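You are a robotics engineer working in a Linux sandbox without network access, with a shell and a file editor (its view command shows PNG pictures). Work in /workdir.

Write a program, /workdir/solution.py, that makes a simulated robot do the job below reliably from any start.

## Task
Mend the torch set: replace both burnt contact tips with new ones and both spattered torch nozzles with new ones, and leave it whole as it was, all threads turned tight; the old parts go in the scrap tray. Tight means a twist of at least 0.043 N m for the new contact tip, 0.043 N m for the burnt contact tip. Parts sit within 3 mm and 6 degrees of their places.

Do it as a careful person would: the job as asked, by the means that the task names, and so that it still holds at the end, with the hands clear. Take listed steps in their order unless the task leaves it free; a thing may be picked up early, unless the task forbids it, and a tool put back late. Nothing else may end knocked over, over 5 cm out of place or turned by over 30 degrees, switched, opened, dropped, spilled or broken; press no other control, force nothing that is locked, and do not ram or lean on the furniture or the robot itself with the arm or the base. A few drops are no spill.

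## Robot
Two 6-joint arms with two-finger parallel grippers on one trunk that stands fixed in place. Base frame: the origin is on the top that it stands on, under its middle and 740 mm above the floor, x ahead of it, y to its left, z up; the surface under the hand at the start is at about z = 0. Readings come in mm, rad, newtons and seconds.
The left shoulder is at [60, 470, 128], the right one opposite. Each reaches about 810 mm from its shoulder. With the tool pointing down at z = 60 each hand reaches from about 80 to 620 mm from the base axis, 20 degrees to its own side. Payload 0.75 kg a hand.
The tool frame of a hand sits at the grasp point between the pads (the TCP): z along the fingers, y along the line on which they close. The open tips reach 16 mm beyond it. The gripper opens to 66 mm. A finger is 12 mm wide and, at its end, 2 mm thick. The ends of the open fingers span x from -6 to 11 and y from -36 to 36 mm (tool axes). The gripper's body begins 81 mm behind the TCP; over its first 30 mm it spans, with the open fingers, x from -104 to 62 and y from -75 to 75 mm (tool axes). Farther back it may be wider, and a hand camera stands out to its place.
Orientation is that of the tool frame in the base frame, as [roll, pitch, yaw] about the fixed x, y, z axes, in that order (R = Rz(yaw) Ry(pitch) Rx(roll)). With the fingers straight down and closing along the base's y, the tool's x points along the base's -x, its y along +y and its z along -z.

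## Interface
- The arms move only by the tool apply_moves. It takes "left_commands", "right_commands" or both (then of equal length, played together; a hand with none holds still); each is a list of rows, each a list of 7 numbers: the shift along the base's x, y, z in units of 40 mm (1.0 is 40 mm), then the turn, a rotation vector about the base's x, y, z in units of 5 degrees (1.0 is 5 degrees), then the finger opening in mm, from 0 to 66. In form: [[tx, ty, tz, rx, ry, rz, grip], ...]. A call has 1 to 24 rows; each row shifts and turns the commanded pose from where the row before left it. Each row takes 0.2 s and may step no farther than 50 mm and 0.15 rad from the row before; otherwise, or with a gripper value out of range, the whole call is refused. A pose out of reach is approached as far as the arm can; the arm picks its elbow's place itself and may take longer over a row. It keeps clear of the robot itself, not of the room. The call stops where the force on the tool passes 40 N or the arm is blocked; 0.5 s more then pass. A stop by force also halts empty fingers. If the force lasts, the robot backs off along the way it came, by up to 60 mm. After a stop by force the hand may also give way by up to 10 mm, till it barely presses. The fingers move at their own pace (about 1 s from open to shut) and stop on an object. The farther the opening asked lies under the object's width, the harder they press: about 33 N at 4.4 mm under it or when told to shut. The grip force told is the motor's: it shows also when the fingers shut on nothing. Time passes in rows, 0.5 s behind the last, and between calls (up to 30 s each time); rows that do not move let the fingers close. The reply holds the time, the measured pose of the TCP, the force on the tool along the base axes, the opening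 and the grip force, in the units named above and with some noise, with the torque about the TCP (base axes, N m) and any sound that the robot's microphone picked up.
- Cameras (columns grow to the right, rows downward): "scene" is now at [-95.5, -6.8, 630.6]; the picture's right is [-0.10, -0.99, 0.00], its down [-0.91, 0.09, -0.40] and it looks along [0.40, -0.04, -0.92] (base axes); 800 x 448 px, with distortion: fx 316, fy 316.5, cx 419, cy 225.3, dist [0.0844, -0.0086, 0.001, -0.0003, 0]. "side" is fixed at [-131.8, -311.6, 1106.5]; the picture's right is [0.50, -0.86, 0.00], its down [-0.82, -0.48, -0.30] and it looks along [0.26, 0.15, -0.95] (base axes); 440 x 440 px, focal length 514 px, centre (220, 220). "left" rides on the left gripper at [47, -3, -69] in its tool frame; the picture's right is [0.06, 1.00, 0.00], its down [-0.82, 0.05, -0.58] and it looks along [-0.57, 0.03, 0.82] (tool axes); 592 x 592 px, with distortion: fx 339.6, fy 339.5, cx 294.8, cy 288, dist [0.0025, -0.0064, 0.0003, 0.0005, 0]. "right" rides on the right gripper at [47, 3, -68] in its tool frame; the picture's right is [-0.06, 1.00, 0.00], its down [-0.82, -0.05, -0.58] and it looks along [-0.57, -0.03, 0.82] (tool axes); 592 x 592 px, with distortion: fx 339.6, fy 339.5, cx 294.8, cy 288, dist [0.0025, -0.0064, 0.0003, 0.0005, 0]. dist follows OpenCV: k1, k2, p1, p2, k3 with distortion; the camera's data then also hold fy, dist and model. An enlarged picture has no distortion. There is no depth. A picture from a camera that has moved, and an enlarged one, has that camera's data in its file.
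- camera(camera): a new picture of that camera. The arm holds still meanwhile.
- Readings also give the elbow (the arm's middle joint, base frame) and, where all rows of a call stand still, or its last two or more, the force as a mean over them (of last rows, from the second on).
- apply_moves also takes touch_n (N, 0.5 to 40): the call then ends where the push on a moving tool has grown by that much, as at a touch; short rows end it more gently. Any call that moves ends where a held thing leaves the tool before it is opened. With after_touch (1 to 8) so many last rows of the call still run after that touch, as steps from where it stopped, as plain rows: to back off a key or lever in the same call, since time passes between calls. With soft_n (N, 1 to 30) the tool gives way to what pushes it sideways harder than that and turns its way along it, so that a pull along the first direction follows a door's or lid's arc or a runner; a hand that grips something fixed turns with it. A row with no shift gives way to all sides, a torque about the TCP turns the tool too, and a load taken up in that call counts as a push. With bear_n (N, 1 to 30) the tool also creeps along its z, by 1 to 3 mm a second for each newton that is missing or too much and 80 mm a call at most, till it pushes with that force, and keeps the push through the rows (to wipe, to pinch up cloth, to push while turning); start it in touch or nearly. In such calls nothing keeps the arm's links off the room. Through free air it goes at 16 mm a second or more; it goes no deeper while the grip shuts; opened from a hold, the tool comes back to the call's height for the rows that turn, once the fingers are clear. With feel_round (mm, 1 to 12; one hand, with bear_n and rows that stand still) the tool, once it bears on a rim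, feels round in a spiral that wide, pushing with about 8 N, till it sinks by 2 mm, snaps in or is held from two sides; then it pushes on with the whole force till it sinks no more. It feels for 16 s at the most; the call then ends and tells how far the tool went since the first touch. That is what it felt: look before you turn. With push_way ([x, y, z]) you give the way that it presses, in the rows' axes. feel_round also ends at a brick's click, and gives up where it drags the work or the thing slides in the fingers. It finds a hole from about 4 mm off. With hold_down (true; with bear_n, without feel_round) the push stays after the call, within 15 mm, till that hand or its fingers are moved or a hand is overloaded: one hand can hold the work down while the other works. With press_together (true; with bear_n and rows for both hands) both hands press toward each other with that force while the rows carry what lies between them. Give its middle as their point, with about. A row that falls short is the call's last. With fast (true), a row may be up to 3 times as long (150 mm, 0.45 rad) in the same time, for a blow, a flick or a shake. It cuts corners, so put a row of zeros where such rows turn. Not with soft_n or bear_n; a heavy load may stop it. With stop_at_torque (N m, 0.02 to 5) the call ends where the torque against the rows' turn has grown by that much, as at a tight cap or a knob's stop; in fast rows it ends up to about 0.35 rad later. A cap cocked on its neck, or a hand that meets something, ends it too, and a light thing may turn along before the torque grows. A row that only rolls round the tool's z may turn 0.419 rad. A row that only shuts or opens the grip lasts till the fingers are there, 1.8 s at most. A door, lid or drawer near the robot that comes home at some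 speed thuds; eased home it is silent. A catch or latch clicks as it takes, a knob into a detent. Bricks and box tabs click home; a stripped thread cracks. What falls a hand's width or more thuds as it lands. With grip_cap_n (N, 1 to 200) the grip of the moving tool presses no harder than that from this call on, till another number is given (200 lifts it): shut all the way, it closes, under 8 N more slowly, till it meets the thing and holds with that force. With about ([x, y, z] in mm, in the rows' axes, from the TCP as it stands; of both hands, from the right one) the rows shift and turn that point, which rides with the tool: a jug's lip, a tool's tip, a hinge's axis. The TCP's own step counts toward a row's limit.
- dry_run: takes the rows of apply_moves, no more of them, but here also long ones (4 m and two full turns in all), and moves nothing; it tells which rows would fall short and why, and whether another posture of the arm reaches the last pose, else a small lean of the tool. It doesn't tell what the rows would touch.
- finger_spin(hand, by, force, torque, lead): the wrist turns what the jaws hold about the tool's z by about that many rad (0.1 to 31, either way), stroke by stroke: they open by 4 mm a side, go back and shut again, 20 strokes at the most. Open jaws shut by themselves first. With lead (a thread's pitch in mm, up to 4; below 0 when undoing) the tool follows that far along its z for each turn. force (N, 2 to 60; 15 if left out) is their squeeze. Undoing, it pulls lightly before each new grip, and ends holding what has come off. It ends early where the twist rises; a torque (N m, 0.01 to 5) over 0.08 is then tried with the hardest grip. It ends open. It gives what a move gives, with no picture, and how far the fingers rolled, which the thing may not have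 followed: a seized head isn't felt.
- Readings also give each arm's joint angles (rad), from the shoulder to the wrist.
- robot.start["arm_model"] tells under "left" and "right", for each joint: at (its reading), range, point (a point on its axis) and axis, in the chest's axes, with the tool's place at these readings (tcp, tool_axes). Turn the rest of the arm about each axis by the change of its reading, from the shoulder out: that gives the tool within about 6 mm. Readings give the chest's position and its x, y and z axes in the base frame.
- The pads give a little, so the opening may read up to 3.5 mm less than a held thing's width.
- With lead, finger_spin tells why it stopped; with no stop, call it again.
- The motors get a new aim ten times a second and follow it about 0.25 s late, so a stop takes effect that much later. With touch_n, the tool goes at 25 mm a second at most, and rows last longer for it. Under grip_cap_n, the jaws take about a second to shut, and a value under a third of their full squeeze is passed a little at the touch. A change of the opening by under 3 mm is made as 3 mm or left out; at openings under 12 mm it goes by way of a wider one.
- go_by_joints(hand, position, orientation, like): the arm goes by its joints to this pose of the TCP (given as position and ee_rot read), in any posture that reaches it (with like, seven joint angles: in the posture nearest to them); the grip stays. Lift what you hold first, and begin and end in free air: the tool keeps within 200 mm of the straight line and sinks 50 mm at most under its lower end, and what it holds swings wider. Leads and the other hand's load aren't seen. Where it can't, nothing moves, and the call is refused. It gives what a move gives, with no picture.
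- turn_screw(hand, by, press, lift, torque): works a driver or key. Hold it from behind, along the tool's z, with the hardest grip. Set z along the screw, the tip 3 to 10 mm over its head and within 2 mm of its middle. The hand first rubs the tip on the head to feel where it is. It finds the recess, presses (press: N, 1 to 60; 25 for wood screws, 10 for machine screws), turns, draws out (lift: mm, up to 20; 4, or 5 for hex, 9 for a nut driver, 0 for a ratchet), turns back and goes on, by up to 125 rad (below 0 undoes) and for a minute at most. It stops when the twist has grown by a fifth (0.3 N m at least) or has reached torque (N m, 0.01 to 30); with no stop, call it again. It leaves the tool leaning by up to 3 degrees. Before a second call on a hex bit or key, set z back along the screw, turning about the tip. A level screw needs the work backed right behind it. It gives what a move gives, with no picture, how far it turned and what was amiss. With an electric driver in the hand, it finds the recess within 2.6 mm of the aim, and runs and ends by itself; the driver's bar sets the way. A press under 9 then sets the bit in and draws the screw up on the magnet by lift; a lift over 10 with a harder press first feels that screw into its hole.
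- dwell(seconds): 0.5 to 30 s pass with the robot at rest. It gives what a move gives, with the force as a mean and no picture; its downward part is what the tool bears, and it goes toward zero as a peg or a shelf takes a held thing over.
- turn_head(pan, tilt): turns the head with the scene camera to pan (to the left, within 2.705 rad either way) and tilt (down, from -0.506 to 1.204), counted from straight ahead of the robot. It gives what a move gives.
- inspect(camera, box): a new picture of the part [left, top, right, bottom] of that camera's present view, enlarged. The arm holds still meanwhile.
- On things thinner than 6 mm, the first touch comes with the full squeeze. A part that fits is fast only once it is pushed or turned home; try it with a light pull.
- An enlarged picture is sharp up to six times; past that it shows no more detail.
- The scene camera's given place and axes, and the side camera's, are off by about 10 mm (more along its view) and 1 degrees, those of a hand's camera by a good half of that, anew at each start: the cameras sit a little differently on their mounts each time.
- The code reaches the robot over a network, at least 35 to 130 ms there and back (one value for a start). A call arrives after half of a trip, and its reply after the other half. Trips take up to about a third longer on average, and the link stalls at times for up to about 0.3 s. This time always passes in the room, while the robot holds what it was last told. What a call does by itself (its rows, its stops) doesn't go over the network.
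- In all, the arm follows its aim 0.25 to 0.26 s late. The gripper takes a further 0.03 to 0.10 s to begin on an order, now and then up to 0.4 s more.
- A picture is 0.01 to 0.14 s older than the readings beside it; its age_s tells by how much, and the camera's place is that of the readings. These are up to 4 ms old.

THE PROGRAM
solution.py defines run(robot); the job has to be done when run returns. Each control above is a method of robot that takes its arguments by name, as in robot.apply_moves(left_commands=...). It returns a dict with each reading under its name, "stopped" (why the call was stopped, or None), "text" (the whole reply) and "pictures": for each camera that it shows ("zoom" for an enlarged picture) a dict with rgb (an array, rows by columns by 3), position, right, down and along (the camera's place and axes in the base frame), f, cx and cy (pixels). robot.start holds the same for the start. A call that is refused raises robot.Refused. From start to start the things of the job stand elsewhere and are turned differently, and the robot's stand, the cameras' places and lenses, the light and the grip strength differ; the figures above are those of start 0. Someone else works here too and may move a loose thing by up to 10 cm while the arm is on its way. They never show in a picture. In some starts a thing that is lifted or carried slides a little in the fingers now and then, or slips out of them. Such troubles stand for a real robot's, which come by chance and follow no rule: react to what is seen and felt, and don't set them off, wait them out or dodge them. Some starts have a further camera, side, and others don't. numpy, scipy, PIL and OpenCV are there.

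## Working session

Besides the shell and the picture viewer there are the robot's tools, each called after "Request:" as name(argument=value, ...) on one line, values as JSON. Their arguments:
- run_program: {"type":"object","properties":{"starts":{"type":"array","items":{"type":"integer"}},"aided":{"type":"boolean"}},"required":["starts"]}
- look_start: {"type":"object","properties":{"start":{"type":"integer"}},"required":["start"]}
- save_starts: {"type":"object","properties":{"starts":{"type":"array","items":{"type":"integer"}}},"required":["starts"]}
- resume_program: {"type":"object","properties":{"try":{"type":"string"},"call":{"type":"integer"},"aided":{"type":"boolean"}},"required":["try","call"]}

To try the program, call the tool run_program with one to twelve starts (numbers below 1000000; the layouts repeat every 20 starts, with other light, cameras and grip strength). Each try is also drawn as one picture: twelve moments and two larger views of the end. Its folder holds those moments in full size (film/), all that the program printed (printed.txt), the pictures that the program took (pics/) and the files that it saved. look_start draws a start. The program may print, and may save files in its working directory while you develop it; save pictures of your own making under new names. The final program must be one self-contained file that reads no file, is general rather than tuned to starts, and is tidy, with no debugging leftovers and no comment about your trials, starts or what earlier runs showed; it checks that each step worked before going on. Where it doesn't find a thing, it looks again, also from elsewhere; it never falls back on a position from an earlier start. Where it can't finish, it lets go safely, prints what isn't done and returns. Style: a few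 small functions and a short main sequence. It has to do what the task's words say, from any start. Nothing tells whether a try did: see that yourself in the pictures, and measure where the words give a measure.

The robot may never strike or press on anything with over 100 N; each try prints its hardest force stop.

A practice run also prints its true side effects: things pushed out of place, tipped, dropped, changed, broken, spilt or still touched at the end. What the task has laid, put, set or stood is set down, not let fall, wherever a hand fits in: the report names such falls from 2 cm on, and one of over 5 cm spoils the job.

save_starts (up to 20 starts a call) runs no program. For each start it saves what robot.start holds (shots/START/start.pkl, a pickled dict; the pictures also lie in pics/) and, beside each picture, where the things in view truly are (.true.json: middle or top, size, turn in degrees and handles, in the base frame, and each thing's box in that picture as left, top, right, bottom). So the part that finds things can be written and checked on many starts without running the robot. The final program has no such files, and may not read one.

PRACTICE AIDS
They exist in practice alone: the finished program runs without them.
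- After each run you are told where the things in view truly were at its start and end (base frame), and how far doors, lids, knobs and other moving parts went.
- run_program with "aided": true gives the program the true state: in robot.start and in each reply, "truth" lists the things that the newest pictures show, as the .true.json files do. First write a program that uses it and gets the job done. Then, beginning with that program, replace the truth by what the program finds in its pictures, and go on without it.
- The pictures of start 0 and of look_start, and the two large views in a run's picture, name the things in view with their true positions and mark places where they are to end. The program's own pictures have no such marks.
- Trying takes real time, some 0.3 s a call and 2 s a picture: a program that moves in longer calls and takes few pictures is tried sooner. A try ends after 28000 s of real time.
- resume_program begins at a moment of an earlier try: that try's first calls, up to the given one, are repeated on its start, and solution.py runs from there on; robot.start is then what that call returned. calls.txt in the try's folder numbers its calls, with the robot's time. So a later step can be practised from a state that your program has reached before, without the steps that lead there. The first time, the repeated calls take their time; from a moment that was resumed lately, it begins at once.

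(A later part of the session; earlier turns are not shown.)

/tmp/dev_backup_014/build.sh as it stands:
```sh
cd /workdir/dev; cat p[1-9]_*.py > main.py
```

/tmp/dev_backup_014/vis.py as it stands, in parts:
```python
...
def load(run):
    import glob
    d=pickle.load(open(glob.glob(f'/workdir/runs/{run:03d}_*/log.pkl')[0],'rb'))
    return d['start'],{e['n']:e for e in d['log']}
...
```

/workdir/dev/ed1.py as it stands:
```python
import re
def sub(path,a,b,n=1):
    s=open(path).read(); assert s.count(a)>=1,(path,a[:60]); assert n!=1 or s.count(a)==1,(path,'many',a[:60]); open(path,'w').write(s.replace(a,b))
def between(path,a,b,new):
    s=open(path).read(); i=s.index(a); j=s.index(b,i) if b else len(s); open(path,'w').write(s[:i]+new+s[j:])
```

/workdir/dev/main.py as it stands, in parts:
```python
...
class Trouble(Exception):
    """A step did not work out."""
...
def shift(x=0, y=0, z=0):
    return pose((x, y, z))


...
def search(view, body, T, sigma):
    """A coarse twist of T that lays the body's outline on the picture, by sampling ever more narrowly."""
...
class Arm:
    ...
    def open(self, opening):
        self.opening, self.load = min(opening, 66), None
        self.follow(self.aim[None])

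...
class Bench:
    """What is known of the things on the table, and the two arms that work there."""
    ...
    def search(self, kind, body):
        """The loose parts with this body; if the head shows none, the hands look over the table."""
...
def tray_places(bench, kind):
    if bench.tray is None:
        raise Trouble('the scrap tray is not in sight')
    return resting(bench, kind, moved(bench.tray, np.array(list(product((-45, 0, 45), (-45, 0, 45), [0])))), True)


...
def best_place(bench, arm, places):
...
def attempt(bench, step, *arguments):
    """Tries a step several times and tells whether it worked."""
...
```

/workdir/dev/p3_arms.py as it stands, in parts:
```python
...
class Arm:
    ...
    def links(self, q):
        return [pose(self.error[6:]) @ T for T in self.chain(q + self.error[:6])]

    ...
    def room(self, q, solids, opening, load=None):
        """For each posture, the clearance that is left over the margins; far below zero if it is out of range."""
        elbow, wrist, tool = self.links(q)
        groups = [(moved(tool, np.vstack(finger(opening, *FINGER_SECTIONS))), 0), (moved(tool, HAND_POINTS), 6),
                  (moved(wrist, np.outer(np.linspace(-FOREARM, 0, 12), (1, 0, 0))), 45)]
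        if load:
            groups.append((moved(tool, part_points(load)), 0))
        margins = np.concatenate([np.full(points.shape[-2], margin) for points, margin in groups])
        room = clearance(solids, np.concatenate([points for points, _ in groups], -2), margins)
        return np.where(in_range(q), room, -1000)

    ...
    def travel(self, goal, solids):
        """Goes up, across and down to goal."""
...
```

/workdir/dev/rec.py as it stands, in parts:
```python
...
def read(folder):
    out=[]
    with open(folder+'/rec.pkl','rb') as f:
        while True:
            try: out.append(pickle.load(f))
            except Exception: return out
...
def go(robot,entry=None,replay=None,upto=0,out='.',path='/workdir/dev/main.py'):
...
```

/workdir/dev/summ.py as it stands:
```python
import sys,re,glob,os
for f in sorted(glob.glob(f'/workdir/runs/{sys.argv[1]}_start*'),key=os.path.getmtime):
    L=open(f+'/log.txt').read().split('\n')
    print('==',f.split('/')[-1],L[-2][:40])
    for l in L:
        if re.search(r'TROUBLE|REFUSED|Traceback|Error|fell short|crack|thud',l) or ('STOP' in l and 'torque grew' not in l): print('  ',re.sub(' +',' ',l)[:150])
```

Request:
run_program(starts=[131,151,120,122,124,125,126,127,128,129,130,133], aided=true)

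```text
start 131: the program ran to its end; ended at 956 s after 608 calls; force stops 0; side effects: none; picture: runs/025_start131/film.png
truly, at the start (base frame, mm): new contact tip middle [242.0, -313.0, 5.0], turned -175.0 degrees; new torch nozzle middle [25.0, -323.0, 13.0], turned 142.0 degrees; new contact tip middle [69.0, -115.0, 5.0], turned -13.0 degrees; new torch nozzle middle [122.0, -124.0, 13.0], turned -110.0 degrees; burnt contact tip middle [197.0, 65.0, 149.0], turned -90.0 degrees; burnt contact tip middle [197.0, -85.0, 149.0], turned -90.0 degrees; spattered torch nozzle middle [197.0, 65.0, 135.0], turned -90.0 degrees; spattered torch nozzle middle [197.0, -85.0, 135.0], turned -90.0 degrees; scrap tray top [234.0, 306.0, 4.0], turned -109.0 degrees; torch neck leaflet middle [433.0, -60.0, 133.0], turned -105.0 degrees; scrap tray middle [234.0, 306.0, 15.0], turned -109.0 degrees
truly, at the end (base frame, mm): new contact tip middle [197.0, -85.0, 149.0], turned -65.0 degrees; new torch nozzle middle [197.0, 65.0, 135.0], turned -25.0 degrees; new contact tip middle [197.0, 65.0, 149.0], turned -68.0 degrees; new torch nozzle middle [197.0, -85.0, 135.0], turned -154.0 degrees; burnt contact tip middle [270.0, 253.0, 20.0], turned 39.0 degrees; burnt contact tip middle [226.0, 268.0, 20.0], turned 126.0 degrees; spattered torch nozzle middle [256.0, 353.0, 34.0], turned 57.0 degrees; spattered torch nozzle middle [284.0, 295.0, 34.0], turned -123.0 degrees; scrap tray top [234.0, 306.0, 4.0], turned -109.0 degrees; scrap tray middle [234.0, 306.0, 15.0], turned -109.0 degrees; tripod work light middle [149.0, 906.0, -40.0], turned 90.0 degrees
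renew: the nozzle is no longer where it was

start 151: the program ran to its end; ended at 981 s after 608 calls; force stops 0; side effects: none; picture: runs/025_start151/film.png
truly, at the start (base frame, mm): new contact tip middle [242.0, -313.0, 5.0], turned -175.0 degrees; new torch nozzle middle [25.0, -323.0, 13.0], turned 142.0 degrees; new contact tip middle [69.0, -115.0, 5.0], turned -13.0 degrees; new torch nozzle middle [122.0, -124.0, 13.0], turned -110.0 degrees; burnt contact tip middle [197.0, 65.0, 149.0], turned -90.0 degrees; burnt contact tip middle [197.0, -85.0, 149.0], turned -90.0 degrees; spattered torch nozzle middle [197.0, 65.0, 135.0], turned -90.0 degrees; spattered torch nozzle middle [197.0, -85.0, 135.0], turned -90.0 degrees; scrap tray top [234.0, 306.0, 4.0], turned -109.0 degrees; scrap tray middle [234.0, 306.0, 15.0], turned -109.0 degrees; torch neck leaflet middle [433.0, -60.0, 133.0], turned -105.0 degrees
truly, at the end (base frame, mm): new contact tip middle [197.0, -85.0, 149.0], turned -177.0 degrees; new torch nozzle middle [197.0, 65.0, 135.0], turned -73.0 degrees; new contact tip middle [197.0, 65.0, 149.0], turned 122.0 degrees; new torch nozzle middle [197.0, -85.0, 135.0], turned -149.0 degrees; burnt contact tip middle [241.0, 309.0, 20.0], turned 41.0 degrees; burnt contact tip middle [259.0, 352.0, 20.0], turned 8.0 degrees; spattered torch nozzle middle [228.0, 268.0, 34.0], turned 30.0 degrees; spattered torch nozzle middle [284.0, 294.0, 34.0], turned -122.0 degrees; scrap tray top [234.0, 306.0, 4.0], turned -109.0 degrees; scrap tray middle [234.0, 306.0, 15.0], turned -109.0 degrees; tripod work light middle [149.0, 906.0, -40.0], turned 90.0 degrees

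start 120: the program ran to its end; ended at 1010 s after 628 calls; force stops 0; side effects: none; picture: runs/025_start120/film.png
truly, at the start (base frame, mm): new contact tip middle [266.0, -418.0, 5.0], turned -3.0 degrees; new torch nozzle middle [65.0, -224.0, 13.0], turned 151.0 degrees; new contact tip middle [232.0, -341.0, 5.0], turned 101.0 degrees; new torch nozzle middle [220.0, -262.0, 13.0], turned -6.0 degrees; burnt contact tip middle [147.0, 15.0, 149.0], turned -90.0 degrees; burnt contact tip middle [147.0, -135.0, 149.0], turned -90.0 degrees; spattered torch nozzle middle [147.0, 15.0, 135.0], turned -90.0 degrees; spattered torch nozzle middle [147.0, -135.0, 135.0], turned -90.0 degrees; scrap tray top [24.0, 219.0, 4.0], turned -84.0 degrees; tripod work light middle [99.0, 856.0, -40.0], turned 90.0 degrees
truly, at the end (base frame, mm): new contact tip middle [147.0, 15.0, 149.0], turned -17.0 degrees; new torch nozzle middle [147.0, 15.0, 135.0], turned -45.0 degrees; new contact tip middle [147.0, -135.0, 149.0], turned -176.0 degrees; new torch nozzle middle [147.0, -135.0, 135.0], turned -144.0 degrees; burnt contact tip middle [72.0, 223.0, 20.0], turned 8.0 degrees; burnt contact tip middle [78.0, 178.0, 20.0], turned -26.0 degrees; spattered torch nozzle middle [-14.0, 170.0, 34.0], turned -118.0 degrees; spattered torch nozzle middle [32.0, 220.0, 34.0], turned -150.0 degrees; scrap tray top [23.0, 219.0, 4.0], turned -84.0 degrees; tripod work light middle [99.0, 856.0, -40.0], turned 90.0 degrees

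start 122: the program ran to its end; ended at 1024 s after 626 calls; force stops 0; side effects: none; picture: runs/025_start122/film.png
truly, at the start (base frame, mm): new contact tip middle [53.0, -249.0, 5.0], turned 101.0 degrees; new torch nozzle middle [115.0, -84.0, 13.0], turned -107.0 degrees; new contact tip middle [40.0, -73.0, 5.0], turned -140.0 degrees; new torch nozzle middle [24.0, -185.0, 13.0], turned -173.0 degrees; burnt contact tip middle [197.0, 15.0, 149.0], turned -90.0 degrees; burnt contact tip middle [197.0, -135.0, 149.0], turned -90.0 degrees; spattered torch nozzle middle [197.0, 15.0, 135.0], turned -90.0 degrees; spattered torch nozzle middle [197.0, -135.0, 135.0], turned -90.0 degrees; scrap tray top [104.0, 196.0, 4.0], turned -67.0 degrees; tripod work light middle [149.0, 856.0, -40.0], turned 90.0 degrees
truly, at the end (base frame, mm): new contact tip middle [197.0, -135.0, 149.0], turned -23.0 degrees; new torch nozzle middle [197.0, -135.0, 135.0], turned -86.0 degrees; new contact tip middle [197.0, 15.0, 149.0], turned 55.0 degrees; new torch nozzle middle [197.0, 15.0, 135.0], turned 116.0 degrees; burnt contact tip middle [153.0, 217.0, 20.0], turned 8.0 degrees; burnt contact tip middle [172.0, 176.0, 20.0], turned -3.0 degrees; spattered torch nozzle middle [87.0, 139.0, 34.0], turned -120.0 degrees; spattered torch nozzle middle [114.0, 199.0, 34.0], turned -148.0 degrees; scrap tray top [104.0, 196.0, 4.0], turned -67.0 degrees; tripod work light middle [149.0, 856.0, -40.0], turned 90.0 degrees

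start 124: the program ran to its end; ended at 972 s after 607 calls; force stops 0; side effects: none; picture: runs/025_start124/film.png
truly, at the start (base frame, mm): new contact tip middle [231.0, -53.0, 5.0], turned 154.0 degrees; new torch nozzle middle [150.0, -246.0, 12.0], turned -85.0 degrees; new contact tip middle [35.0, -163.0, 5.0], turned 57.0 degrees; new torch nozzle middle [126.0, -220.0, 12.0], turned -57.0 degrees; burnt contact tip middle [147.0, 15.0, 149.0], turned -90.0 degrees; burnt contact tip middle [147.0, -135.0, 149.0], turned -90.0 degrees; spattered torch nozzle middle [147.0, 15.0, 135.0], turned -90.0 degrees; spattered torch nozzle middle [147.0, -135.0, 135.0], turned -90.0 degrees; scrap tray top [100.0, 203.0, 4.0], turned -63.0 degrees; torch neck leaflet middle [378.0, -167.0, 133.0], turned -95.0 degrees; tripod work light middle [99.0, 856.0, -40.0], turned 90.0 degrees
truly, at the end (base frame, mm): new contact tip middle [147.0, 15.0, 149.0], turned -129.0 degrees; new torch nozzle middle [147.0, -135.0, 135.0], turned 135.0 degrees; new contact tip middle [147.0, -135.0, 149.0], turned -152.0 degrees; new torch nozzle middle [147.0, 15.0, 135.0], turned -16.0 degrees; burnt contact tip middle [41.0, 223.0, 20.0], turned 5.0 degrees; burnt contact tip middle [80.0, 140.0, 20.0], turned 65.0 degrees; spattered torch nozzle middle [163.0, 184.0, 34.0], turned -86.0 degrees; spattered torch nozzle middle [99.0, 202.0, 34.0], turned -148.0 degrees; scrap tray top [100.0, 203.0, 4.0], turned -63.0 degrees; tripod work light middle [99.0, 856.0, -40.0], turned 90.0 degrees; torch neck leaflet middle [378.0, -167.0, 133.0], turned -95.0 degrees

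start 125: the program ran to its end; ended at 1104 s after 683 calls; force stops 0; side effects: none; picture: runs/025_start125/film.png
truly, at the start (base frame, mm): new contact tip middle [21.0, -193.0, 5.0], turned 165.0 degrees; new torch nozzle middle [188.0, -84.0, 22.0], turned -75.0 degrees; new contact tip middle [257.0, -277.0, 5.0], turned 17.0 degrees; new torch nozzle middle [59.0, -113.0, 13.0], turned 109.0 degrees; burnt contact tip middle [147.0, 15.0, 149.0], turned -90.0 degrees; burnt contact tip middle [147.0, -135.0, 149.0], turned -90.0 degrees; spattered torch nozzle middle [147.0, 15.0, 135.0], turned -90.0 degrees; spattered torch nozzle middle [147.0, -135.0, 135.0], turned -90.0 degrees; scrap tray top [146.0, 272.0, 4.0], turned -72.0 degrees; scrap tray middle [146.0, 272.0, 15.0], turned -72.0 degrees; tripod work light middle [99.0, 856.0, -40.0], turned 90.0 degrees
truly, at the end (base frame, mm): new contact tip middle [147.0, 15.0, 149.0], turned -1.0 degrees; new torch nozzle middle [147.0, 15.0, 135.0], turned -57.0 degrees; new contact tip middle [147.0, -135.0, 149.0], turned -87.0 degrees; new torch nozzle middle [147.0, -135.0, 135.0], turned 54.0 degrees; burnt contact tip middle [207.0, 245.0, 20.0], turned -18.0 degrees; burnt contact tip middle [106.0, 259.0, 20.0], turned 130.0 degrees; spattered torch nozzle middle [121.0, 216.0, 34.0], turned 32.0 degrees; spattered torch nozzle middle [194.0, 288.0, 34.0], turned 126.0 degrees; scrap tray top [146.0, 271.0, 4.0], turned -72.0 degrees; scrap tray middle [146.0, 271.0, 15.0], turned -72.0 degrees; tripod work light middle [99.0, 856.0, -40.0], turned 90.0 degrees
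renew: the right arm stopped in row 6 (right hand): the held thing left the tool
renew: the right arm stopped in row 4 (right hand): the held thing left the tool

start 126: the program ran to its end; ended at 1119 s after 671 calls; force stops 0; side effects: none; picture: runs/025_start126/film.png
truly, at the start (base frame, mm): new contact tip middle [173.0, -243.0, 5.0], turned 24.0 degrees; new torch nozzle middle [222.0, -142.0, 13.0], turned 9.0 degrees; new contact tip middle [3.0, -153.0, 5.0], turned 142.0 degrees; new torch nozzle middle [241.0, -54.0, 13.0], turned 178.0 degrees; burnt contact tip middle [147.0, 15.0, 149.0], turned -90.0 degrees; burnt contact tip middle [147.0, -135.0, 149.0], turned -90.0 degrees; spattered torch nozzle middle [147.0, 15.0, 135.0], turned -90.0 degrees; spattered torch nozzle middle [147.0, -135.0, 135.0], turned -90.0 degrees; scrap tray top [120.0, 234.0, 4.0], turned -80.0 degrees; torch neck leaflet middle [415.0, -98.0, 133.0], turned -81.0 degrees; tripod work light middle [99.0, 856.0, -40.0], turned 90.0 degrees; scrap tray middle [120.0, 234.0, 15.0], turned -80.0 degrees
truly, at the end (base frame, mm): new contact tip middle [147.0, 15.0, 149.0], turned -15.0 degrees; new torch nozzle middle [147.0, 15.0, 135.0], turned -63.0 degrees; new contact tip middle [147.0, -135.0, 149.0], turned -57.0 degrees; new torch nozzle middle [147.0, -135.0, 135.0], turned 149.0 degrees; burnt contact tip middle [125.0, 235.0, 20.0], turned 164.0 degrees; burnt contact tip middle [81.0, 226.0, 20.0], turned 3.0 degrees; spattered torch nozzle middle [91.0, 184.0, 34.0], turned -119.0 degrees; spattered torch nozzle middle [170.0, 242.0, 34.0], turned -120.0 degrees; scrap tray top [120.0, 234.0, 4.0], turned -80.0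 degrees; tripod work light middle [99.0, 856.0, -40.0], turned 90.0 degrees; scrap tray middle [120.0, 234.0, 15.0], turned -80.0 degrees
renew: the nozzle is no longer where it was

start 127: the program ran to its end; ended at 1061 s after 649 calls; force stops 0; side effects: none; picture: runs/025_start127/film.png
truly, at the start (base frame, mm): new contact tip middle [107.0, -135.0, 5.0], turned -86.0 degrees; new torch nozzle middle [40.0, -166.0, 13.0], turned 66.0 degrees; new contact tip middle [31.0, -299.0, 5.0], turned -2.0 degrees; new torch nozzle middle [32.0, -237.0, 13.0], turned -161.0 degrees; burnt contact tip middle [197.0, 65.0, 149.0], turned -90.0 degrees; burnt contact tip middle [197.0, -85.0, 149.0], turned -90.0 degrees; spattered torch nozzle middle [197.0, 65.0, 135.0], turned -90.0 degrees; spattered torch nozzle middle [197.0, -85.0, 135.0], turned -90.0 degrees; scrap tray top [141.0, 252.0, 4.0], turned -80.0 degrees; scrap tray middle [141.0, 252.0, 15.0], turned -80.0 degrees
truly, at the end (base frame, mm): new contact tip middle [197.0, -85.0, 149.0], turned -67.0 degrees; new torch nozzle middle [197.0, -85.0, 135.0], turned -177.0 degrees; new contact tip middle [197.0, 65.0, 149.0], turned -64.0 degrees; new torch nozzle middle [197.0, 65.0, 135.0], turned 126.0 degrees; burnt contact tip middle [199.0, 216.0, 20.0], turned 43.0 degrees; burnt contact tip middle [99.0, 240.0, 20.0], turned 89.0 degrees; spattered torch nozzle middle [108.0, 198.0, 34.0], turned -121.0 degrees; spattered torch nozzle middle [188.0, 259.0, 34.0], turned -148.0 degrees; scrap tray top [141.0, 252.0, 4.0], turned -80.0 degrees; scrap tray middle [141.0, 252.0, 15.0], turned -80.0 degrees; tripod work light middle [149.0, 906.0, -40.0],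 turned 90.0 degrees

start 128: the program ran to its end; ended at 1109 s after 702 calls; force stops 0; side effects: none; picture: runs/025_start128/film.png
truly, at the start (base frame, mm): new contact tip middle [259.0, -353.0, 5.0], turned 22.0 degrees; new torch nozzle middle [75.0, -234.0, 13.0], turned 89.0 degrees; new contact tip middle [98.0, -179.0, 5.0], turned -86.0 degrees; new torch nozzle middle [253.0, -392.0, 13.0], turned 164.0 degrees; burnt contact tip middle [197.0, 15.0, 149.0], turned -90.0 degrees; burnt contact tip middle [197.0, -135.0, 149.0], turned -90.0 degrees; spattered torch nozzle middle [197.0, 15.0, 135.0], turned -90.0 degrees; spattered torch nozzle middle [197.0, -135.0, 135.0], turned -90.0 degrees; scrap tray top [176.0, 237.0, 4.0], turned -60.0 degrees; tripod work light middle [149.0, 856.0, -40.0], turned 90.0 degrees; torch neck leaflet middle [469.0, -80.0, 133.0], turned -81.0 degrees; scrap tray middle [176.0, 237.0, 15.0], turned -60.0 degrees
truly, at the end (base frame, mm): new contact tip middle [197.0, 15.0, 149.0], turned -72.0 degrees; new torch nozzle middle [197.0, -135.0, 135.0], turned -83.0 degrees; new contact tip middle [197.0, -135.0, 149.0], turned 159.0 degrees; new torch nozzle middle [197.0, 15.0, 135.0], turned -4.0 degrees; burnt contact tip middle [161.0, 277.0, 20.0], turned 164.0 degrees; burnt contact tip middle [147.0, 216.0, 20.0], turned 9.0 degrees; spattered torch nozzle middle [167.0, 178.0, 34.0], turned 0.0 degrees; spattered torch nozzle middle [223.0, 260.0, 34.0], turned -118.0 degrees; scrap tray top [176.0, 237.0, 4.0], turned -60.0 degrees; tripod work light middle [149.0, 856.0, -40.0], turned 90.0 degrees; scrap tray middle [176.0, 237.0, 15.0], turned -60.0 degrees
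renew: the right arm stopped in row 10 (right hand): the held thing left the tool

start 129: the program ran to its end; ended at 1045 s after 644 calls; force stops 0; side effects: none; picture: runs/025_start129/film.png
truly, at the start (base frame, mm): new contact tip middle [252.0, -215.0, 5.0], turned 119.0 degrees; new torch nozzle middle [93.0, -136.0, 13.0], turned -179.0 degrees; new contact tip middle [117.0, -78.0, 5.0], turned -180.0 degrees; new torch nozzle middle [52.0, -255.0, 13.0], turned -124.0 degrees; burnt contact tip middle [197.0, 65.0, 149.0], turned -90.0 degrees; burnt contact tip middle [197.0, -85.0, 149.0], turned -90.0 degrees; spattered torch nozzle middle [197.0, 65.0, 135.0], turned -90.0 degrees; spattered torch nozzle middle [197.0, -85.0, 135.0], turned -90.0 degrees; scrap tray top [162.0, 258.0, 4.0], turned -81.0 degrees; torch neck leaflet middle [441.0, -105.0, 133.0], turned -103.0 degrees; scrap tray middle [162.0, 258.0, 15.0], turned -81.0 degrees
truly, at the end (base frame, mm): new contact tip middle [197.0, -85.0, 149.0], turned -175.0 degrees; new torch nozzle middle [197.0, 65.0, 135.0], turned 174.0 degrees; new contact tip middle [197.0, 65.0, 149.0], turned 2.0 degrees; new torch nozzle middle [197.0, -85.0, 135.0], turned -143.0 degrees; burnt contact tip middle [124.0, 254.0, 20.0], turned 11.0 degrees; burnt contact tip middle [222.0, 226.0, 20.0], turned 125.0 degrees; spattered torch nozzle middle [131.0, 210.0, 34.0], turned -1.0 degrees; spattered torch nozzle middle [212.0, 269.0, 34.0], turned 1.0 degrees; scrap tray top [162.0, 258.0, 4.0], turned -81.0 degrees; scrap tray middle [162.0, 258.0, 15.0], turned -81.0 degrees; tripod work light middle [149.0, 906.0, -40.0], turned 90.0 degrees
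renew: the right arm stopped in row 6 (right hand): the held thing left the tool

start 130: the program ran to its end; ended at 1081 s after 657 calls; force stops 0; side effects: none; picture: runs/025_start130/film.png
truly, at the start (base frame, mm): new contact tip middle [277.0, -208.0, 5.0], turned 136.0 degrees; new torch nozzle middle [48.0, -102.0, 13.0], turned 86.0 degrees; new contact tip middle [315.0, -75.0, 5.0], turned -60.0 degrees; new torch nozzle middle [211.0, 26.0, 23.0], turned 88.0 degrees; burnt contact tip middle [197.0, 115.0, 149.0], turned -90.0 degrees; burnt contact tip middle [197.0, -35.0, 149.0], turned -90.0 degrees; spattered torch nozzle middle [197.0, 115.0, 135.0], turned -90.0 degrees; spattered torch nozzle middle [197.0, -35.0, 135.0], turned -90.0 degrees; scrap tray top [118.0, 263.0, 4.0], turned -61.0 degrees; torch neck leaflet middle [442.0, -22.0, 133.0], turned -90.0 degrees; scrap tray middle [118.0, 263.0, 15.0], turned -61.0 degrees
truly, at the end (base frame, mm): new contact tip middle [197.0, 115.0, 149.0], turned 61.0 degrees; new torch nozzle middle [197.0, -35.0, 135.0], turned -60.0 degrees; new contact tip middle [197.0, -35.0, 149.0], turned 177.0 degrees; new torch nozzle middle [197.0, 115.0, 135.0], turned 42.0 degrees; burnt contact tip middle [109.0, 206.0, 20.0], turned 125.0 degrees; burnt contact tip middle [128.0, 268.0, 20.0], turned -20.0 degrees; spattered torch nozzle middle [188.0, 249.0, 34.0], turned 0.0 degrees; spattered torch nozzle middle [88.0, 246.0, 34.0], turned -27.0 degrees; scrap tray top [118.0, 263.0, 4.0], turned -61.0 degrees; scrap tray middle [118.0, 263.0, 15.0], turned -61.0 degrees
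renew: the contact tip is no longer where it was

start 133: the program ran to its end; ended at 976 s after 617 calls; force stops 0; side effects: none; picture: runs/025_start133/film.png
truly, at the start (base frame, mm): new contact tip middle [32.0, -85.0, 5.0], turned -130.0 degrees; new torch nozzle middle [115.0, -2.0, 13.0], turned -163.0 degrees; new contact tip middle [104.0, -116.0, 5.0], turned 22.0 degrees; new torch nozzle middle [244.0, -253.0, 13.0], turned 81.0 degrees; burnt contact tip middle [197.0, 65.0, 149.0], turned -90.0 degrees; burnt contact tip middle [197.0, -85.0, 149.0], turned -90.0 degrees; spattered torch nozzle middle [197.0, 65.0, 135.0], turned -90.0 degrees; spattered torch nozzle middle [197.0, -85.0, 135.0], turned -90.0 degrees; scrap tray top [243.0, 282.0, 4.0], turned -117.0 degrees; torch neck leaflet middle [507.0, -42.0, 133.0], turned -91.0 degrees; scrap tray middle [243.0, 282.0, 15.0], turned -117.0 degrees; tripod work light middle [149.0, 906.0, -40.0], turned 90.0 degrees
truly, at the end (base frame, mm): new contact tip middle [197.0, 65.0, 149.0], turned -53.0 degrees; new torch nozzle middle [197.0, -85.0, 135.0], turned -37.0 degrees; new contact tip middle [197.0, -85.0, 149.0], turned -26.0 degrees; new torch nozzle middle [197.0, 65.0, 135.0], turned -135.0 degrees; burnt contact tip middle [228.0, 247.0, 20.0], turned 42.0 degrees; burnt contact tip middle [250.0, 287.0, 20.0], turned 36.0 degrees; spattered torch nozzle middle [269.0, 224.0, 34.0], turned -91.0 degrees; spattered torch nozzle middle [311.0, 305.0, 34.0], turned -122.0 degrees; scrap tray top [243.0, 282.0, 4.0], turned -117.0 degrees; scrap tray middle [243.0, 282.0, 15.0], turned -117.0 degrees; tripod work light middle [149.0, 906.0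, -40.0], turned 90.0 degrees
```

```bash
cd /workdir/dev; python3 summ.py 025; grep -A60 "> tighten" /workdir/runs/025_start133/log.txt | grep -v "glide\|fit\|learn" | head -70 | cut -c1-210
```

```text
== 025_start151 608 t981  END real 865
   578 t928 STOP stopped in row 2 (right hand): it sank and bears again, or is held from two sides; the commanded pose is now the measured one
== 025_start131 608 t956  END real 871
   529 t834 TROUBLE pick the nozzle is no longer where it was
== 025_start120 628 t1010  END real 883
== 025_start133 617 t976  END real 855
== 025_start122 626 t1024  END real 876
== 025_start124 607 t972  END real 857
== 025_start127 649 t1061  END real 906
== 025_start129 644 t1045  END real 924
   393 t633 STOP stopped in row 6 (right hand): the held thing left the tool; the commanded pose is now the measured one
   393 t633 TEXT heard: thud
   394 t634 TROUBLE glide the right arm stopped in row 6 (right hand): the held thing left the tool
== 025_start126 671 t1119  END real 993
   509 t846 TROUBLE pick the nozzle is no longer where it was
== 025_start130 657 t1081  END real 938
   278 t446 TROUBLE pick the contact tip is no longer where it was
== 025_start128 702 t1110  END real 956
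   617 t978 STOP stopped in row 10 (right hand): the held thing left the tool; the commanded pose is now the measured one
   617 t978 TEXT heard: thud
   618 t979 TROUBLE travel the right arm stopped in row 10 (right hand): the held thing left the tool
== 025_start125 683 t1104  END real 970
   489 t784 STOP stopped in row 6 (right hand): the held thing left the tool; the commanded pose is now the measured one
   490 t785 TROUBLE glide the right arm stopped in row 6 (right hand): the held thing left the tool
   521 t831 STOP stopped in row 4 (right hand): the held thing left the tool; the commanded pose is now the measured one
   522 t832 TROUBLE glide the right arm stopped in row 4 (right hand): the held thing left the tool
327 t504   > tighten 
328 t505    > travel right [195.2 -88.8 225. ] z [-0. -0. -1.] q [ 1.2  0.2  1.4 -0.1  1.6  0.9]
335 t517    roll -3.7 q6 -2.74 p [194.7 -88.8 190. ] Tz 0.02 F [-0.6, 0.8, 0.1] w 20.6
337 t520    shut w 8.8 f 23.2 p [195.3 -88.5 166.3]
338 t523    roll 5.3 q6 2.55 p [195.3 -88.5 165.2] Tz 0.04 F [1.9, 0.9, -0.6] w 8.8
340 t528    roll -5.3 q6 -2.74 p [195.4 -87.8 165.5] Tz -0.01 F [0.1, 1.1, 0.1] w 19.8
342 t530    shut w 8.7 f 23.6 p [195.3 -88.7 166.5]
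343 t534    roll 5.3 q6 2.55 p [195.4 -88.5 165.4] Tz 0.0 F [0.0, -0.4, 0.2] w 8.7
345 t538    roll -5.3 q6 -2.74 p [195.2 -88.8 165.9] Tz -0.01 F [0.5, -1.5, -2.2] w 19.6
347 t541    shut w 8.8 f 23.2 p [195.3 -88.6 166.2]
348 t546    roll 5.3 q6 2.54 p [195.4 -88.5 165.1] Tz 0.01 F [0.8, 1.7, -2.6] w 8.8
350 t550    roll -5.3 q6 -2.74 p [195.2 -89.1 165.6] Tz 0.0 F [-1.1, 0.5, 0.4] w 19.8
352 t553    shut w 8.7 f 23.1 p [195.5 -88.5 165.9]
353 t556    STOP stopped in row 10 (right hand): the torque grew by the amount asked; the commanded pose is now the measured one
354 t556    roll 5.3 q6 0.42 p [195.2 -88.8 165.3] Tz -0.01 F [0.8, -0.1, 0.5] w 8.8
355 t558    roll 0.2 q6 0.61 p [195.1 -88.8 165.4] Tz 0.07 F [0.0, 0.5, 0.4] w 8.7
357 t562    roll -3.4 q6 -2.74 p [195.5 -88.9 165.6] Tz -0.05 F [1.1, 1.9, 1.2] w 19.6
359 t564    shut w 8.8 f 22.7 p [194.9 -89.2 166.1]
360 t565    STOP stopped in row 3 (right hand): the torque grew by the amount asked; the commanded pose is now the measured one
361 t566    roll 5.3 q6 -2.58 p [194.7 -89.  166. ] Tz -0.03 F [0.5, 0.3, -0.2] w 8.7
362 t568    roll 0.2 q6 -2.38 p [194.6 -88.9 166.1] Tz 0.05 F [1.7, 2.9, 0.0] w 8.8
365 t572   > travel right [ 260. -470.  335.] z [-0.  0. -1.] q [ 0.1 -0.4  1.6 -0.1  2.   0.1]
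370 t581   check right contact tip new 147.6
370 t581  > renew left contact tip
370 t581   > survey 
375 t581   survey tray [242.9 276.3  -0. ] holder [ 148.8 -276.3   -0. ] leaflet [411.5 -41.9   0. ] n[ 243.3 -257.2   11.7][ 1.  -0.2  0. ] n[112.8  -6.4  12.8][-0.3  1.  -0. ] c[ 30.8 -88.9   4.6][-0.6 -0.8  
376 t581   > search 
377 t581   plan room 2.7 left [ 30.8 -88.9   4.6] toolz [-0.1  0.1 -1. ] w 10 o 24 skew 15 cost 1.0
378 t581   plan room 3.9 right [ 30.8 -88.9   4.6] toolz [ 0.3  0.4 -0.9] w 10 o 20 skew 0 cost 0.4
378 t581   > pick 
379 t586    > travel right [  12.5 -110.7   58.4] z [ 0.3  0.4 -0.9] q [ 1.9  0.1  2.2 -0.7  0.7  1.5]
383 t593    > grab 
--
427 t664   > tighten 
428 t666    > travel left [195.   61.2 225. ] z [-0.  0. -1.] q [-1.2  0.2  1.3 -0.   1.7 -0.9]
435 t676    roll -1.8 q6 -2.74 p [195.6  60.9 191.4] Tz 0.0 F [-0.3, 0.5, -0.7] w 20.2
437 t680    shut w 8.7 f 23.2 p [194.8  60.6 166.7]
438 t683    roll 5.3 q6 2.55 p [195.1  60.7 165.6] Tz 0.0 F [0.4, -1.5, -2.2] w 8.7
440 t687    roll -5.3 q6 -2.74 p [195.4  60.8 166.1] Tz 0.02 F [-0.1, -0.3, -0.1] w 19.6
442 t690    shut w 8.8 f 23.6 p [194.8  60.9 166.8]
443 t693    roll 5.3 q6 2.55 p [194.9  60.8 166. ] Tz 0.02 F [0.3, -3.1, -0.3] w 8.8
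445 t698    roll -5.3 q6 -2.74 p [195.6  61.1 166.3] Tz 0.0 F [0.1, -0.9, 0.5] w 19.8
447 t700    shut w 8.7 f 23.0 p [194.7  60.8 166.7]
448 t704    roll 5.3 q6 2.55 p [194.8  60.8 165.5] Tz 0.02 F [1.4, -3.1, -0.9] w 8.7
450 t708    roll -5.3 q6 -2.74 p [195.2  61.4 166.1] Tz 0.01 F [-0.4, 1.0, -1.7] w 19.6
452 t711    shut w 8.8 f 22.0 p [194.9  61.2 166.4]
453 t713    STOP stopped in row 10 (left hand): the torque grew by the amount asked; the commanded pose is now the measured one
454 t714    roll 5.3 q6 0.31 p [194.7  60.7 166.1] Tz 0.0 F [1.3, -0.2, 0.5] w 8.8
455 t716    roll 0.2 q6 0.51 p [194.7  60.8 166.1] Tz 0.09 F [0.7, -1.5, -0.4] w 8.8
457 t719    roll -3.3 q6 -2.74 p [194.8  61.  166.3] Tz 0.03 F [0.3, -0.6, 0.7] w 19.8
459 t722    shut w 8.7 f 23.7 p [194.7  60.9 166.2]
460 t723    STOP stopped in row 2 (left hand): the torque grew by the amount asked; the commanded pose is now the measured one
461 t723    roll 5.3 q6 -2.61 p [194.7  60.9 166.3] Tz 0.03 F [0.2, -1.7, -0.5] w 8.8
462 t725    roll 0.2 q6 -2.41 p [194.8  61.  166.3] Tz 0.1 F [1.3, -1.8, -0.1] w 8.7
465 t729   > travel left [260. 470. 335.] z [-0.  0. -1.] q [ 0.  -0.4  1.6 -0.   2.  -0. ]
469 t735   check left contact tip new 148.9
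469 t735  > renew right nozzle
469 t735   > survey 
473 t735   survey tray [243.1 276.4  -0. ] holder [ 148.9 -275.8   -0. ] leaflet [411.4 -42.6   0. ] n[ 243.2 -256.5   11.8][ 1.  -0.2  0. ] n[112.9  -6.   12.8][-0.3  1.  -0. ]
474 t735   > search 
474 t735   plan none
475 t735   plan room 4.4 left [112.9  -6.   12.8] toolz [ 0. -0. -1.] w 25.0 o 35 skew 0 cost 0.0
475 t735   plan room 4.3 right [ 243.2 -256.5   11.8] toolz [ 0. -0. -1.] w 25.0 o 35 skew 0 cost 0.0
476 t735   plan room 4.1 right [112.9  -6.   12.8] toolz [ 0. -0. -1.] w 25.0 o 35 skew 0 cost 0.0
476 t735   > pick 
477 t744    > travel left [113.2  -7.1  64.7] z [ 0. -0. -1.] q [-1.4  0.5  1.5 -0.   1.2 -0.2]
481 t752    > grab 
486 t760     shut w 22.8 f 32.9 p [113.6  -8.3  18. ]
```

View /workdir/runs/025_start131/film.png

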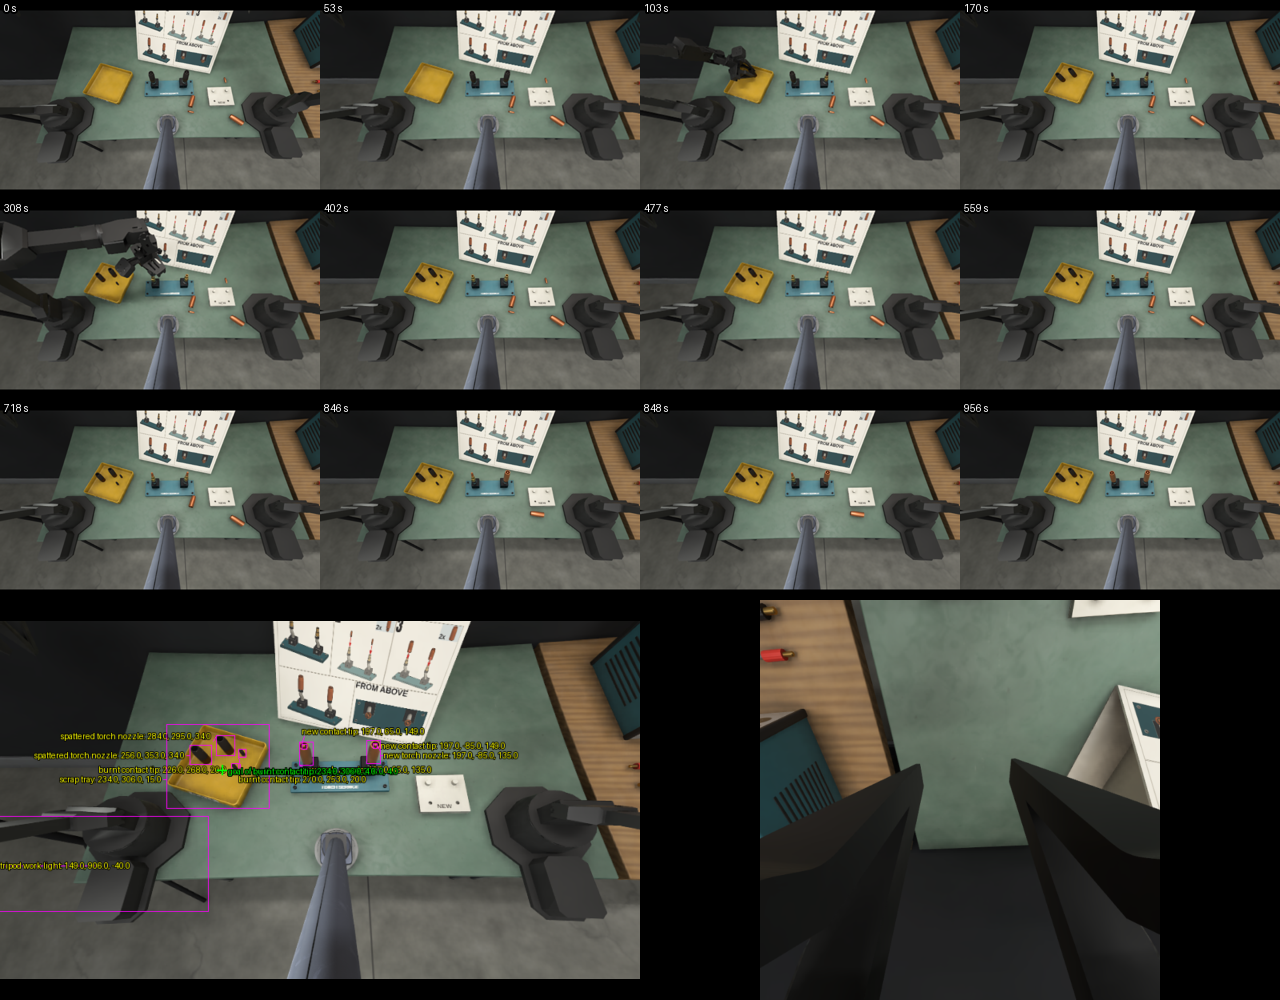

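```bash
cd /workdir/dev; cat > t52.py <<'E'
import glob,re,sys
import numpy as np
held=[];free=[];strokes=[];low=[]
for run in sys.argv[1:]:
  for f in sorted(glob.glob(f'/workdir/runs/{run}_start*/log.txt')):
    L=open(f).read().split('\n')
    for i,l in enumerate(L):
        if '> tighten' in l:
            j=i+1; tz=[]; fr=[]; turn=0
            while 'check' not in L[j] and 'TROUBLE' not in L[j]:
                m=re.search(r'roll (\S+) q6 (\S+) .*Tz (\S+) .* w (\S+)',L[j])
                if m:
                    a,q,t,w=map(float,m.groups())
                    if a==0.2 and w<12: tz.append(t)
                    elif a==5.3:
                        turn+=q+2.75
                        if q>2.5: fr.append(t)
                j+=1
            held+=tz; free+=fr; strokes.append(turn)
            if np.mean(tz)<0.055: low.append((f.split('/')[-2],tz,round(turn,1)))
print(len(held),np.mean(held),np.std(held),np.percentile(held,[0,5,50,95,100]))
print(len(free),np.mean(free),np.std(free))
print(np.round(np.percentile(strokes,[0,5,25,50,75,95,100]),1))
print(low)
E
python3 t52.py 020 024 025; grep -l crack /workdir/runs/02[045]*/log.txt
```

```text
148 0.07858108108108107 0.021117756558747116 [-0.01  0.05  0.08  0.11  0.13]
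223 0.010672645739910313 0.022450653724141664
[18.9 19.1 19.2 19.4 20.  24.7 25.7]
[('020_start61', [0.07, 0.02], 19.9), ('020_start63', [0.07, 0.03], 20.1), ('025_start126', [0.08, -0.01], 25.2)]
```

```bash
cd /workdir/runs; grep -H "" 0*/printed.txt | grep -v "^00[0-9]" | sed 's/ in row [0-9]*//' | cut -c1-150 | tail -70
```

```text
018_start63/printed.txt:prepare: the left hand does not see the fixture
018_start63/printed.txt:prepare: the left hand does not see the fixture
018_start63/printed.txt:prepare: the left hand does not see the fixture
018_start63/printed.txt:prepare: the left hand does not see the fixture
018_start63/printed.txt:prepare: the left hand does not see the fixture
018_start63/printed.txt:prepare: the left hand does not see the fixture
018_start63/printed.txt:Not done: scrap the right nozzle.
018_start63/printed.txt:Not done: scrap the left nozzle.
018_start63/printed.txt:Not done: scrap the right contact tip.
018_start63/printed.txt:Not done: scrap the left contact tip.
018_start63/printed.txt:Not done: renew the right contact tip.
018_start63/printed.txt:Not done: renew the left contact tip.
018_start63/printed.txt:Not done: renew the right nozzle.
018_start63/printed.txt:Not done: renew the left nozzle.
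018_start71/printed.txt:renew: the right arm stopped (right hand): the held thing left the tool
018_start71/printed.txt:renew: the right hand shut to 0.0 mm instead of 25.0
018_start71/printed.txt:renew: the right hand shut to 0.0 mm instead of 25.0
018_start71/printed.txt:renew: the right hand shut to 0.0 mm instead of 25.0
018_start71/printed.txt:renew: the right hand shut to 0.0 mm instead of 25.0
018_start71/printed.txt:renew: the right hand shut to 0.0 mm instead of 25.0
018_start71/printed.txt:renew: the right hand shut to 0.0 mm instead of 25.0
018_start71/printed.txt:Not done: renew the left nozzle.
018_start73/printed.txt:renew: the right arm stopped (right hand): the held thing left the tool
018_start73/printed.txt:renew: no nozzle is to be found
018_start73/printed.txt:renew: no nozzle is to be found
018_start73/printed.txt:renew: no nozzle is to be found
018_start73/printed.txt:renew: no nozzle is to be found
018_start73/printed.txt:renew: no nozzle is to be found
018_start73/printed.txt:Not done: renew the left nozzle.
020_start63/printed.txt:renew: the nozzle cannot be lined up with the neck
020_start63/printed.txt:renew: the nozzle does not go on the neck
020_start71/printed.txt:renew: the right hand shut to 0.0 mm instead of 25.0
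020_start73/printed.txt:renew: the right arm stopped (right hand): the held thing left the tool
020_start86/printed.txt:renew: the right arm stopped (right hand): the held thing left the tool
020_start90/printed.txt:renew: the right arm stopped (right hand): the held thing left the tool
020_start90/printed.txt:renew: the right arm stopped (right hand): the held thing left the tool
020_start90/printed.txt:renew: the right arm stopped (right hand): the held thing left the tool
020_start94/printed.txt:renew: no hand fits in at the nozzle
021_start63/printed.txt:FEEL [  1.   -3.2 -12.6] stopped (right hand): it sank and bears again, or is held from two sides; the commanded pose is now t
022_start63/printed.txt:FEEL 38.69999999999993 [  0.   -6.3 -17.7] stopped (right hand): it sank and bears again, or is held from two sides; the comma
022_start63/printed.txt:FEEL 18.300000000000068 [ 2.1  0.9 -1.9] None 152.46161318071697 [-0.2, -0.4, 0.2]
022_start63/printed.txt:[{'name': 'new torch nozzle', 'centre': [83.0, 12.0, 13.0], 'size': [25.0, 25.0, 60.0], 'yaw': -6.0, 'tilt': 90, 'foot_top_z':
023_start1/printed.txt:nozzle [ 97. -21.  12.] 0: 4.4 4.5 (47) | 5: 4.4 4.5 (47) | 10: 4.4 4.5 (50)
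023_start1/printed.txt:contact tip [   6. -318.    5.] 0: 2.3 4.1 (29) | 5: 2.1 4.1 (32) | 10: 2.1 4.1 (32)
023_start11/printed.txt:nozzle [  29. -328.   13.] 0: 4.1 4.1 (8) | 5: 4.1 4.1 (8) | 10: 4.1 4.1 (8)
023_start11/printed.txt:contact tip [  72. -121.    5.] 0: 2.3 3.6 (20) | 5: 2.3 3.6 (20) | 10: 2.3 3.6 (20)
023_start15/printed.txt:contact tip [  63. -302.    5.] 0: 2.3 4.1 (42) | 5: 2.3 4.1 (42) | 10: 2.3 4.1 (42)
023_start16/printed.txt:nozzle [ 18. -87.  13.] 0: 3.5 3.4 (30) | 5: 3.5 3.4 (30) | 10: 3.5 3.4 (30)
023_start16/printed.txt:contact tip [ 58. -74.   5.] 0: -6.4 1.1 (11) | 5: -6.4 1.1 (11) | 10: -6.4 1.1 (11)
023_start16/printed.txt:contact tip [ 226. -349.    5.] 0: 2.6 4.1 (31) | 5: 2.6 4.1 (35) | 10: 2.6 4.1 (35)
023_start2/printed.txt:nozzle [113. -88.  12.] 0: 4.1 4.5 (8) | 5: 4.1 4.5 (8) | 10: 4.1 4.5 (8)
023_start2/printed.txt:contact tip [ 38. -75.   5.] 0: -1000.0 3.0 (94) | 5: -1000.0 3.0 (94) | 10: -1000.0 3.0 (99)
023_start7/printed.txt:contact tip [  26. -296.    5.] 0: 2.6 4.2 (31) | 5: 2.6 3.9 (37) | 10: 2.3 3.9 (43)
024_start103/printed.txt:renew: the right arm stopped (right hand): the held thing left the tool
024_start111/printed.txt:renew: the right hand shut to 20.5 mm instead of 25.0
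024_start111/printed.txt:renew: the right hand shut to 0.0 mm instead of 25.0
024_start111/printed.txt:renew: the right hand shut to 18.5 mm instead of 25.0
024_start111/printed.txt:renew: the right hand shut to 19.1 mm instead of 25.0
024_start111/printed.txt:renew: the right hand shut to 20.5 mm instead of 25.0
024_start115/printed.txt:renew: the right arm stopped (right hand): the held thing left the tool
024_start115/printed.txt:renew: the left arm stopped (left hand): the held thing left the tool
024_start116/printed.txt:renew: the nozzle cannot be seen in the fingers
024_start117/printed.txt:renew: the right arm stopped (right hand): the held thing left the tool
025_start125/printed.txt:renew: the right arm stopped (right hand): the held thing left the tool
025_start125/printed.txt:renew: the right arm stopped (right hand): the held thing left the tool
025_start126/printed.txt:renew: the nozzle is no longer where it was
025_start128/printed.txt:renew: the right arm stopped (right hand): the held thing left the tool
025_start129/printed.txt:renew: the right arm stopped (right hand): the held thing left the tool
025_start130/printed.txt:renew: the contact tip is no longer where it was
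025_start131/printed.txt:renew: the nozzle is no longer where it was
```

```bash
cd /workdir/dev; cat > t53.py <<'E'
import ast,collections,re
src=open('main.py').read(); t=ast.parse(src)
uses=collections.Counter()
for n in ast.walk(t):
    if isinstance(n,ast.Name) and isinstance(n.ctx,ast.Load): uses[n.id]+=1
    if isinstance(n,ast.Attribute) and isinstance(n.ctx,ast.Load): uses[n.attr]+=1
for n in ast.walk(t):
    if isinstance(n,(ast.FunctionDef,ast.ClassDef)) and not uses[n.name]: print('unused def',n.name)
    if isinstance(n,ast.Name) and isinstance(n.ctx,ast.Store) and not uses[n.id]: print('unused var',n.id,n.lineno)
    if isinstance(n,ast.Attribute) and isinstance(n.ctx,ast.Store) and not uses[n.attr]: print('unused attr',n.attr,n.lineno)
    if isinstance(n,ast.FunctionDef):
        names={x.id for x in ast.walk(n) if isinstance(x,ast.Name) and isinstance(x.ctx,ast.Load)}
        for a in n.args.args:
            if a.arg not in names and a.arg!='self': print('unused arg',n.name,a.arg)
        for x in ast.walk(n):
            if isinstance(x,ast.Name) and isinstance(x.ctx,ast.Store) and x.id not in names and x.id!='_': print('unused local',n.name,x.id)
        if n.end_lineno-n.lineno>22: print('long',n.name,n.end_lineno-n.lineno)
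    if isinstance(n,(ast.Import,ast.ImportFrom)):
        for a in n.names:
            if not uses[a.asname or a.name]: print('unused import',a.name)
E
python3 t53.py; grep -n "open(\|truth\|print" main.py | grep -v "arm.open\|left.open\|def open"
```

```text
unused def __init__
unused def __init__
unused def __init__
unused local room elbow
unused def __init__
unused var _ 303
unused var _ 1164
unused var _ 1217
unused var _ 1239
unused var _ 1254
unused var _ 1289
unused var _ 1299
unused var _ 359
unused var _ 384
unused var _ 384
unused var _ 402
unused var _ 402
unused var _ 642
unused var _ 1334
unused var _ 1334
unused var _ 624
unused var _ 893
unused var _ 252
unused var _ 566
unused var _ 378
975:            return print(f'Not done: an old {kind.name} has slipped and is not to be found.')
1399:            print(f'{step.__name__}: {trouble}')
1412:        print(f'Not done: {step.__name__} the {side} {kind.name}.')
```

```bash
cd /workdir/dev; cat > e1.py <<'E'
from ed1 import sub, between
sub('p3_arms.py','''        elbow, wrist, tool = self.links(q)
        groups =''','''        _, wrist, tool = self.links(q)
        groups =''')
E
python3 e1.py; sh build.sh
cat > inject.py <<'E'
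"""Practice only: lets an old part fall at a chosen moment, to exercise the recovery."""
import numpy as np, os
def entry(m,R):
    tag=int(os.getcwd().split('start')[-1]) if 'start' in os.getcwd() and os.getcwd().split('start')[-1].isdigit() else int(abs(R.start['right_position'][0]*10+R.start['left_position'][1]*10))
    mode=tag%3; when=(tag//3)%4
    print('inject',mode,when)
    real=m.discard; count=[0]
    def discard(bench,arm):
        count[0]+=1
        if count[0]-1==when:
            if mode:
                place=m.best_place(bench,arm,m.tray_places(bench,arm.load.kind))
                goal=m.shift(z=80)@place@m.inv(arm.load.pose)
                if mode==1: goal=m.shift(40,-130,60)@goal
                bench.travel(arm,goal)
            arm.open(66)
            raise m.Trouble('dropped on purpose')
        return real(bench,arm)
    m.discard=discard
    bench=m.Bench(R)
    m.attempt(bench,m.prepare)
    for kind in (m.NOZZLE,m.TIP):
        for side in ('right','left'):
            if not m.attempt(bench,m.scrap,side,kind): print('FAILED',side,kind.name); return m.attempt(bench,m.free_hands)
    m.attempt(bench,m.free_hands)
E
cat > /workdir/solution.py <<'E'
import sys; sys.path.insert(0,'/workdir/dev')
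import rec, inject
def run(robot): rec.go(robot, inject.entry)
E
```

```text
(no output)
```

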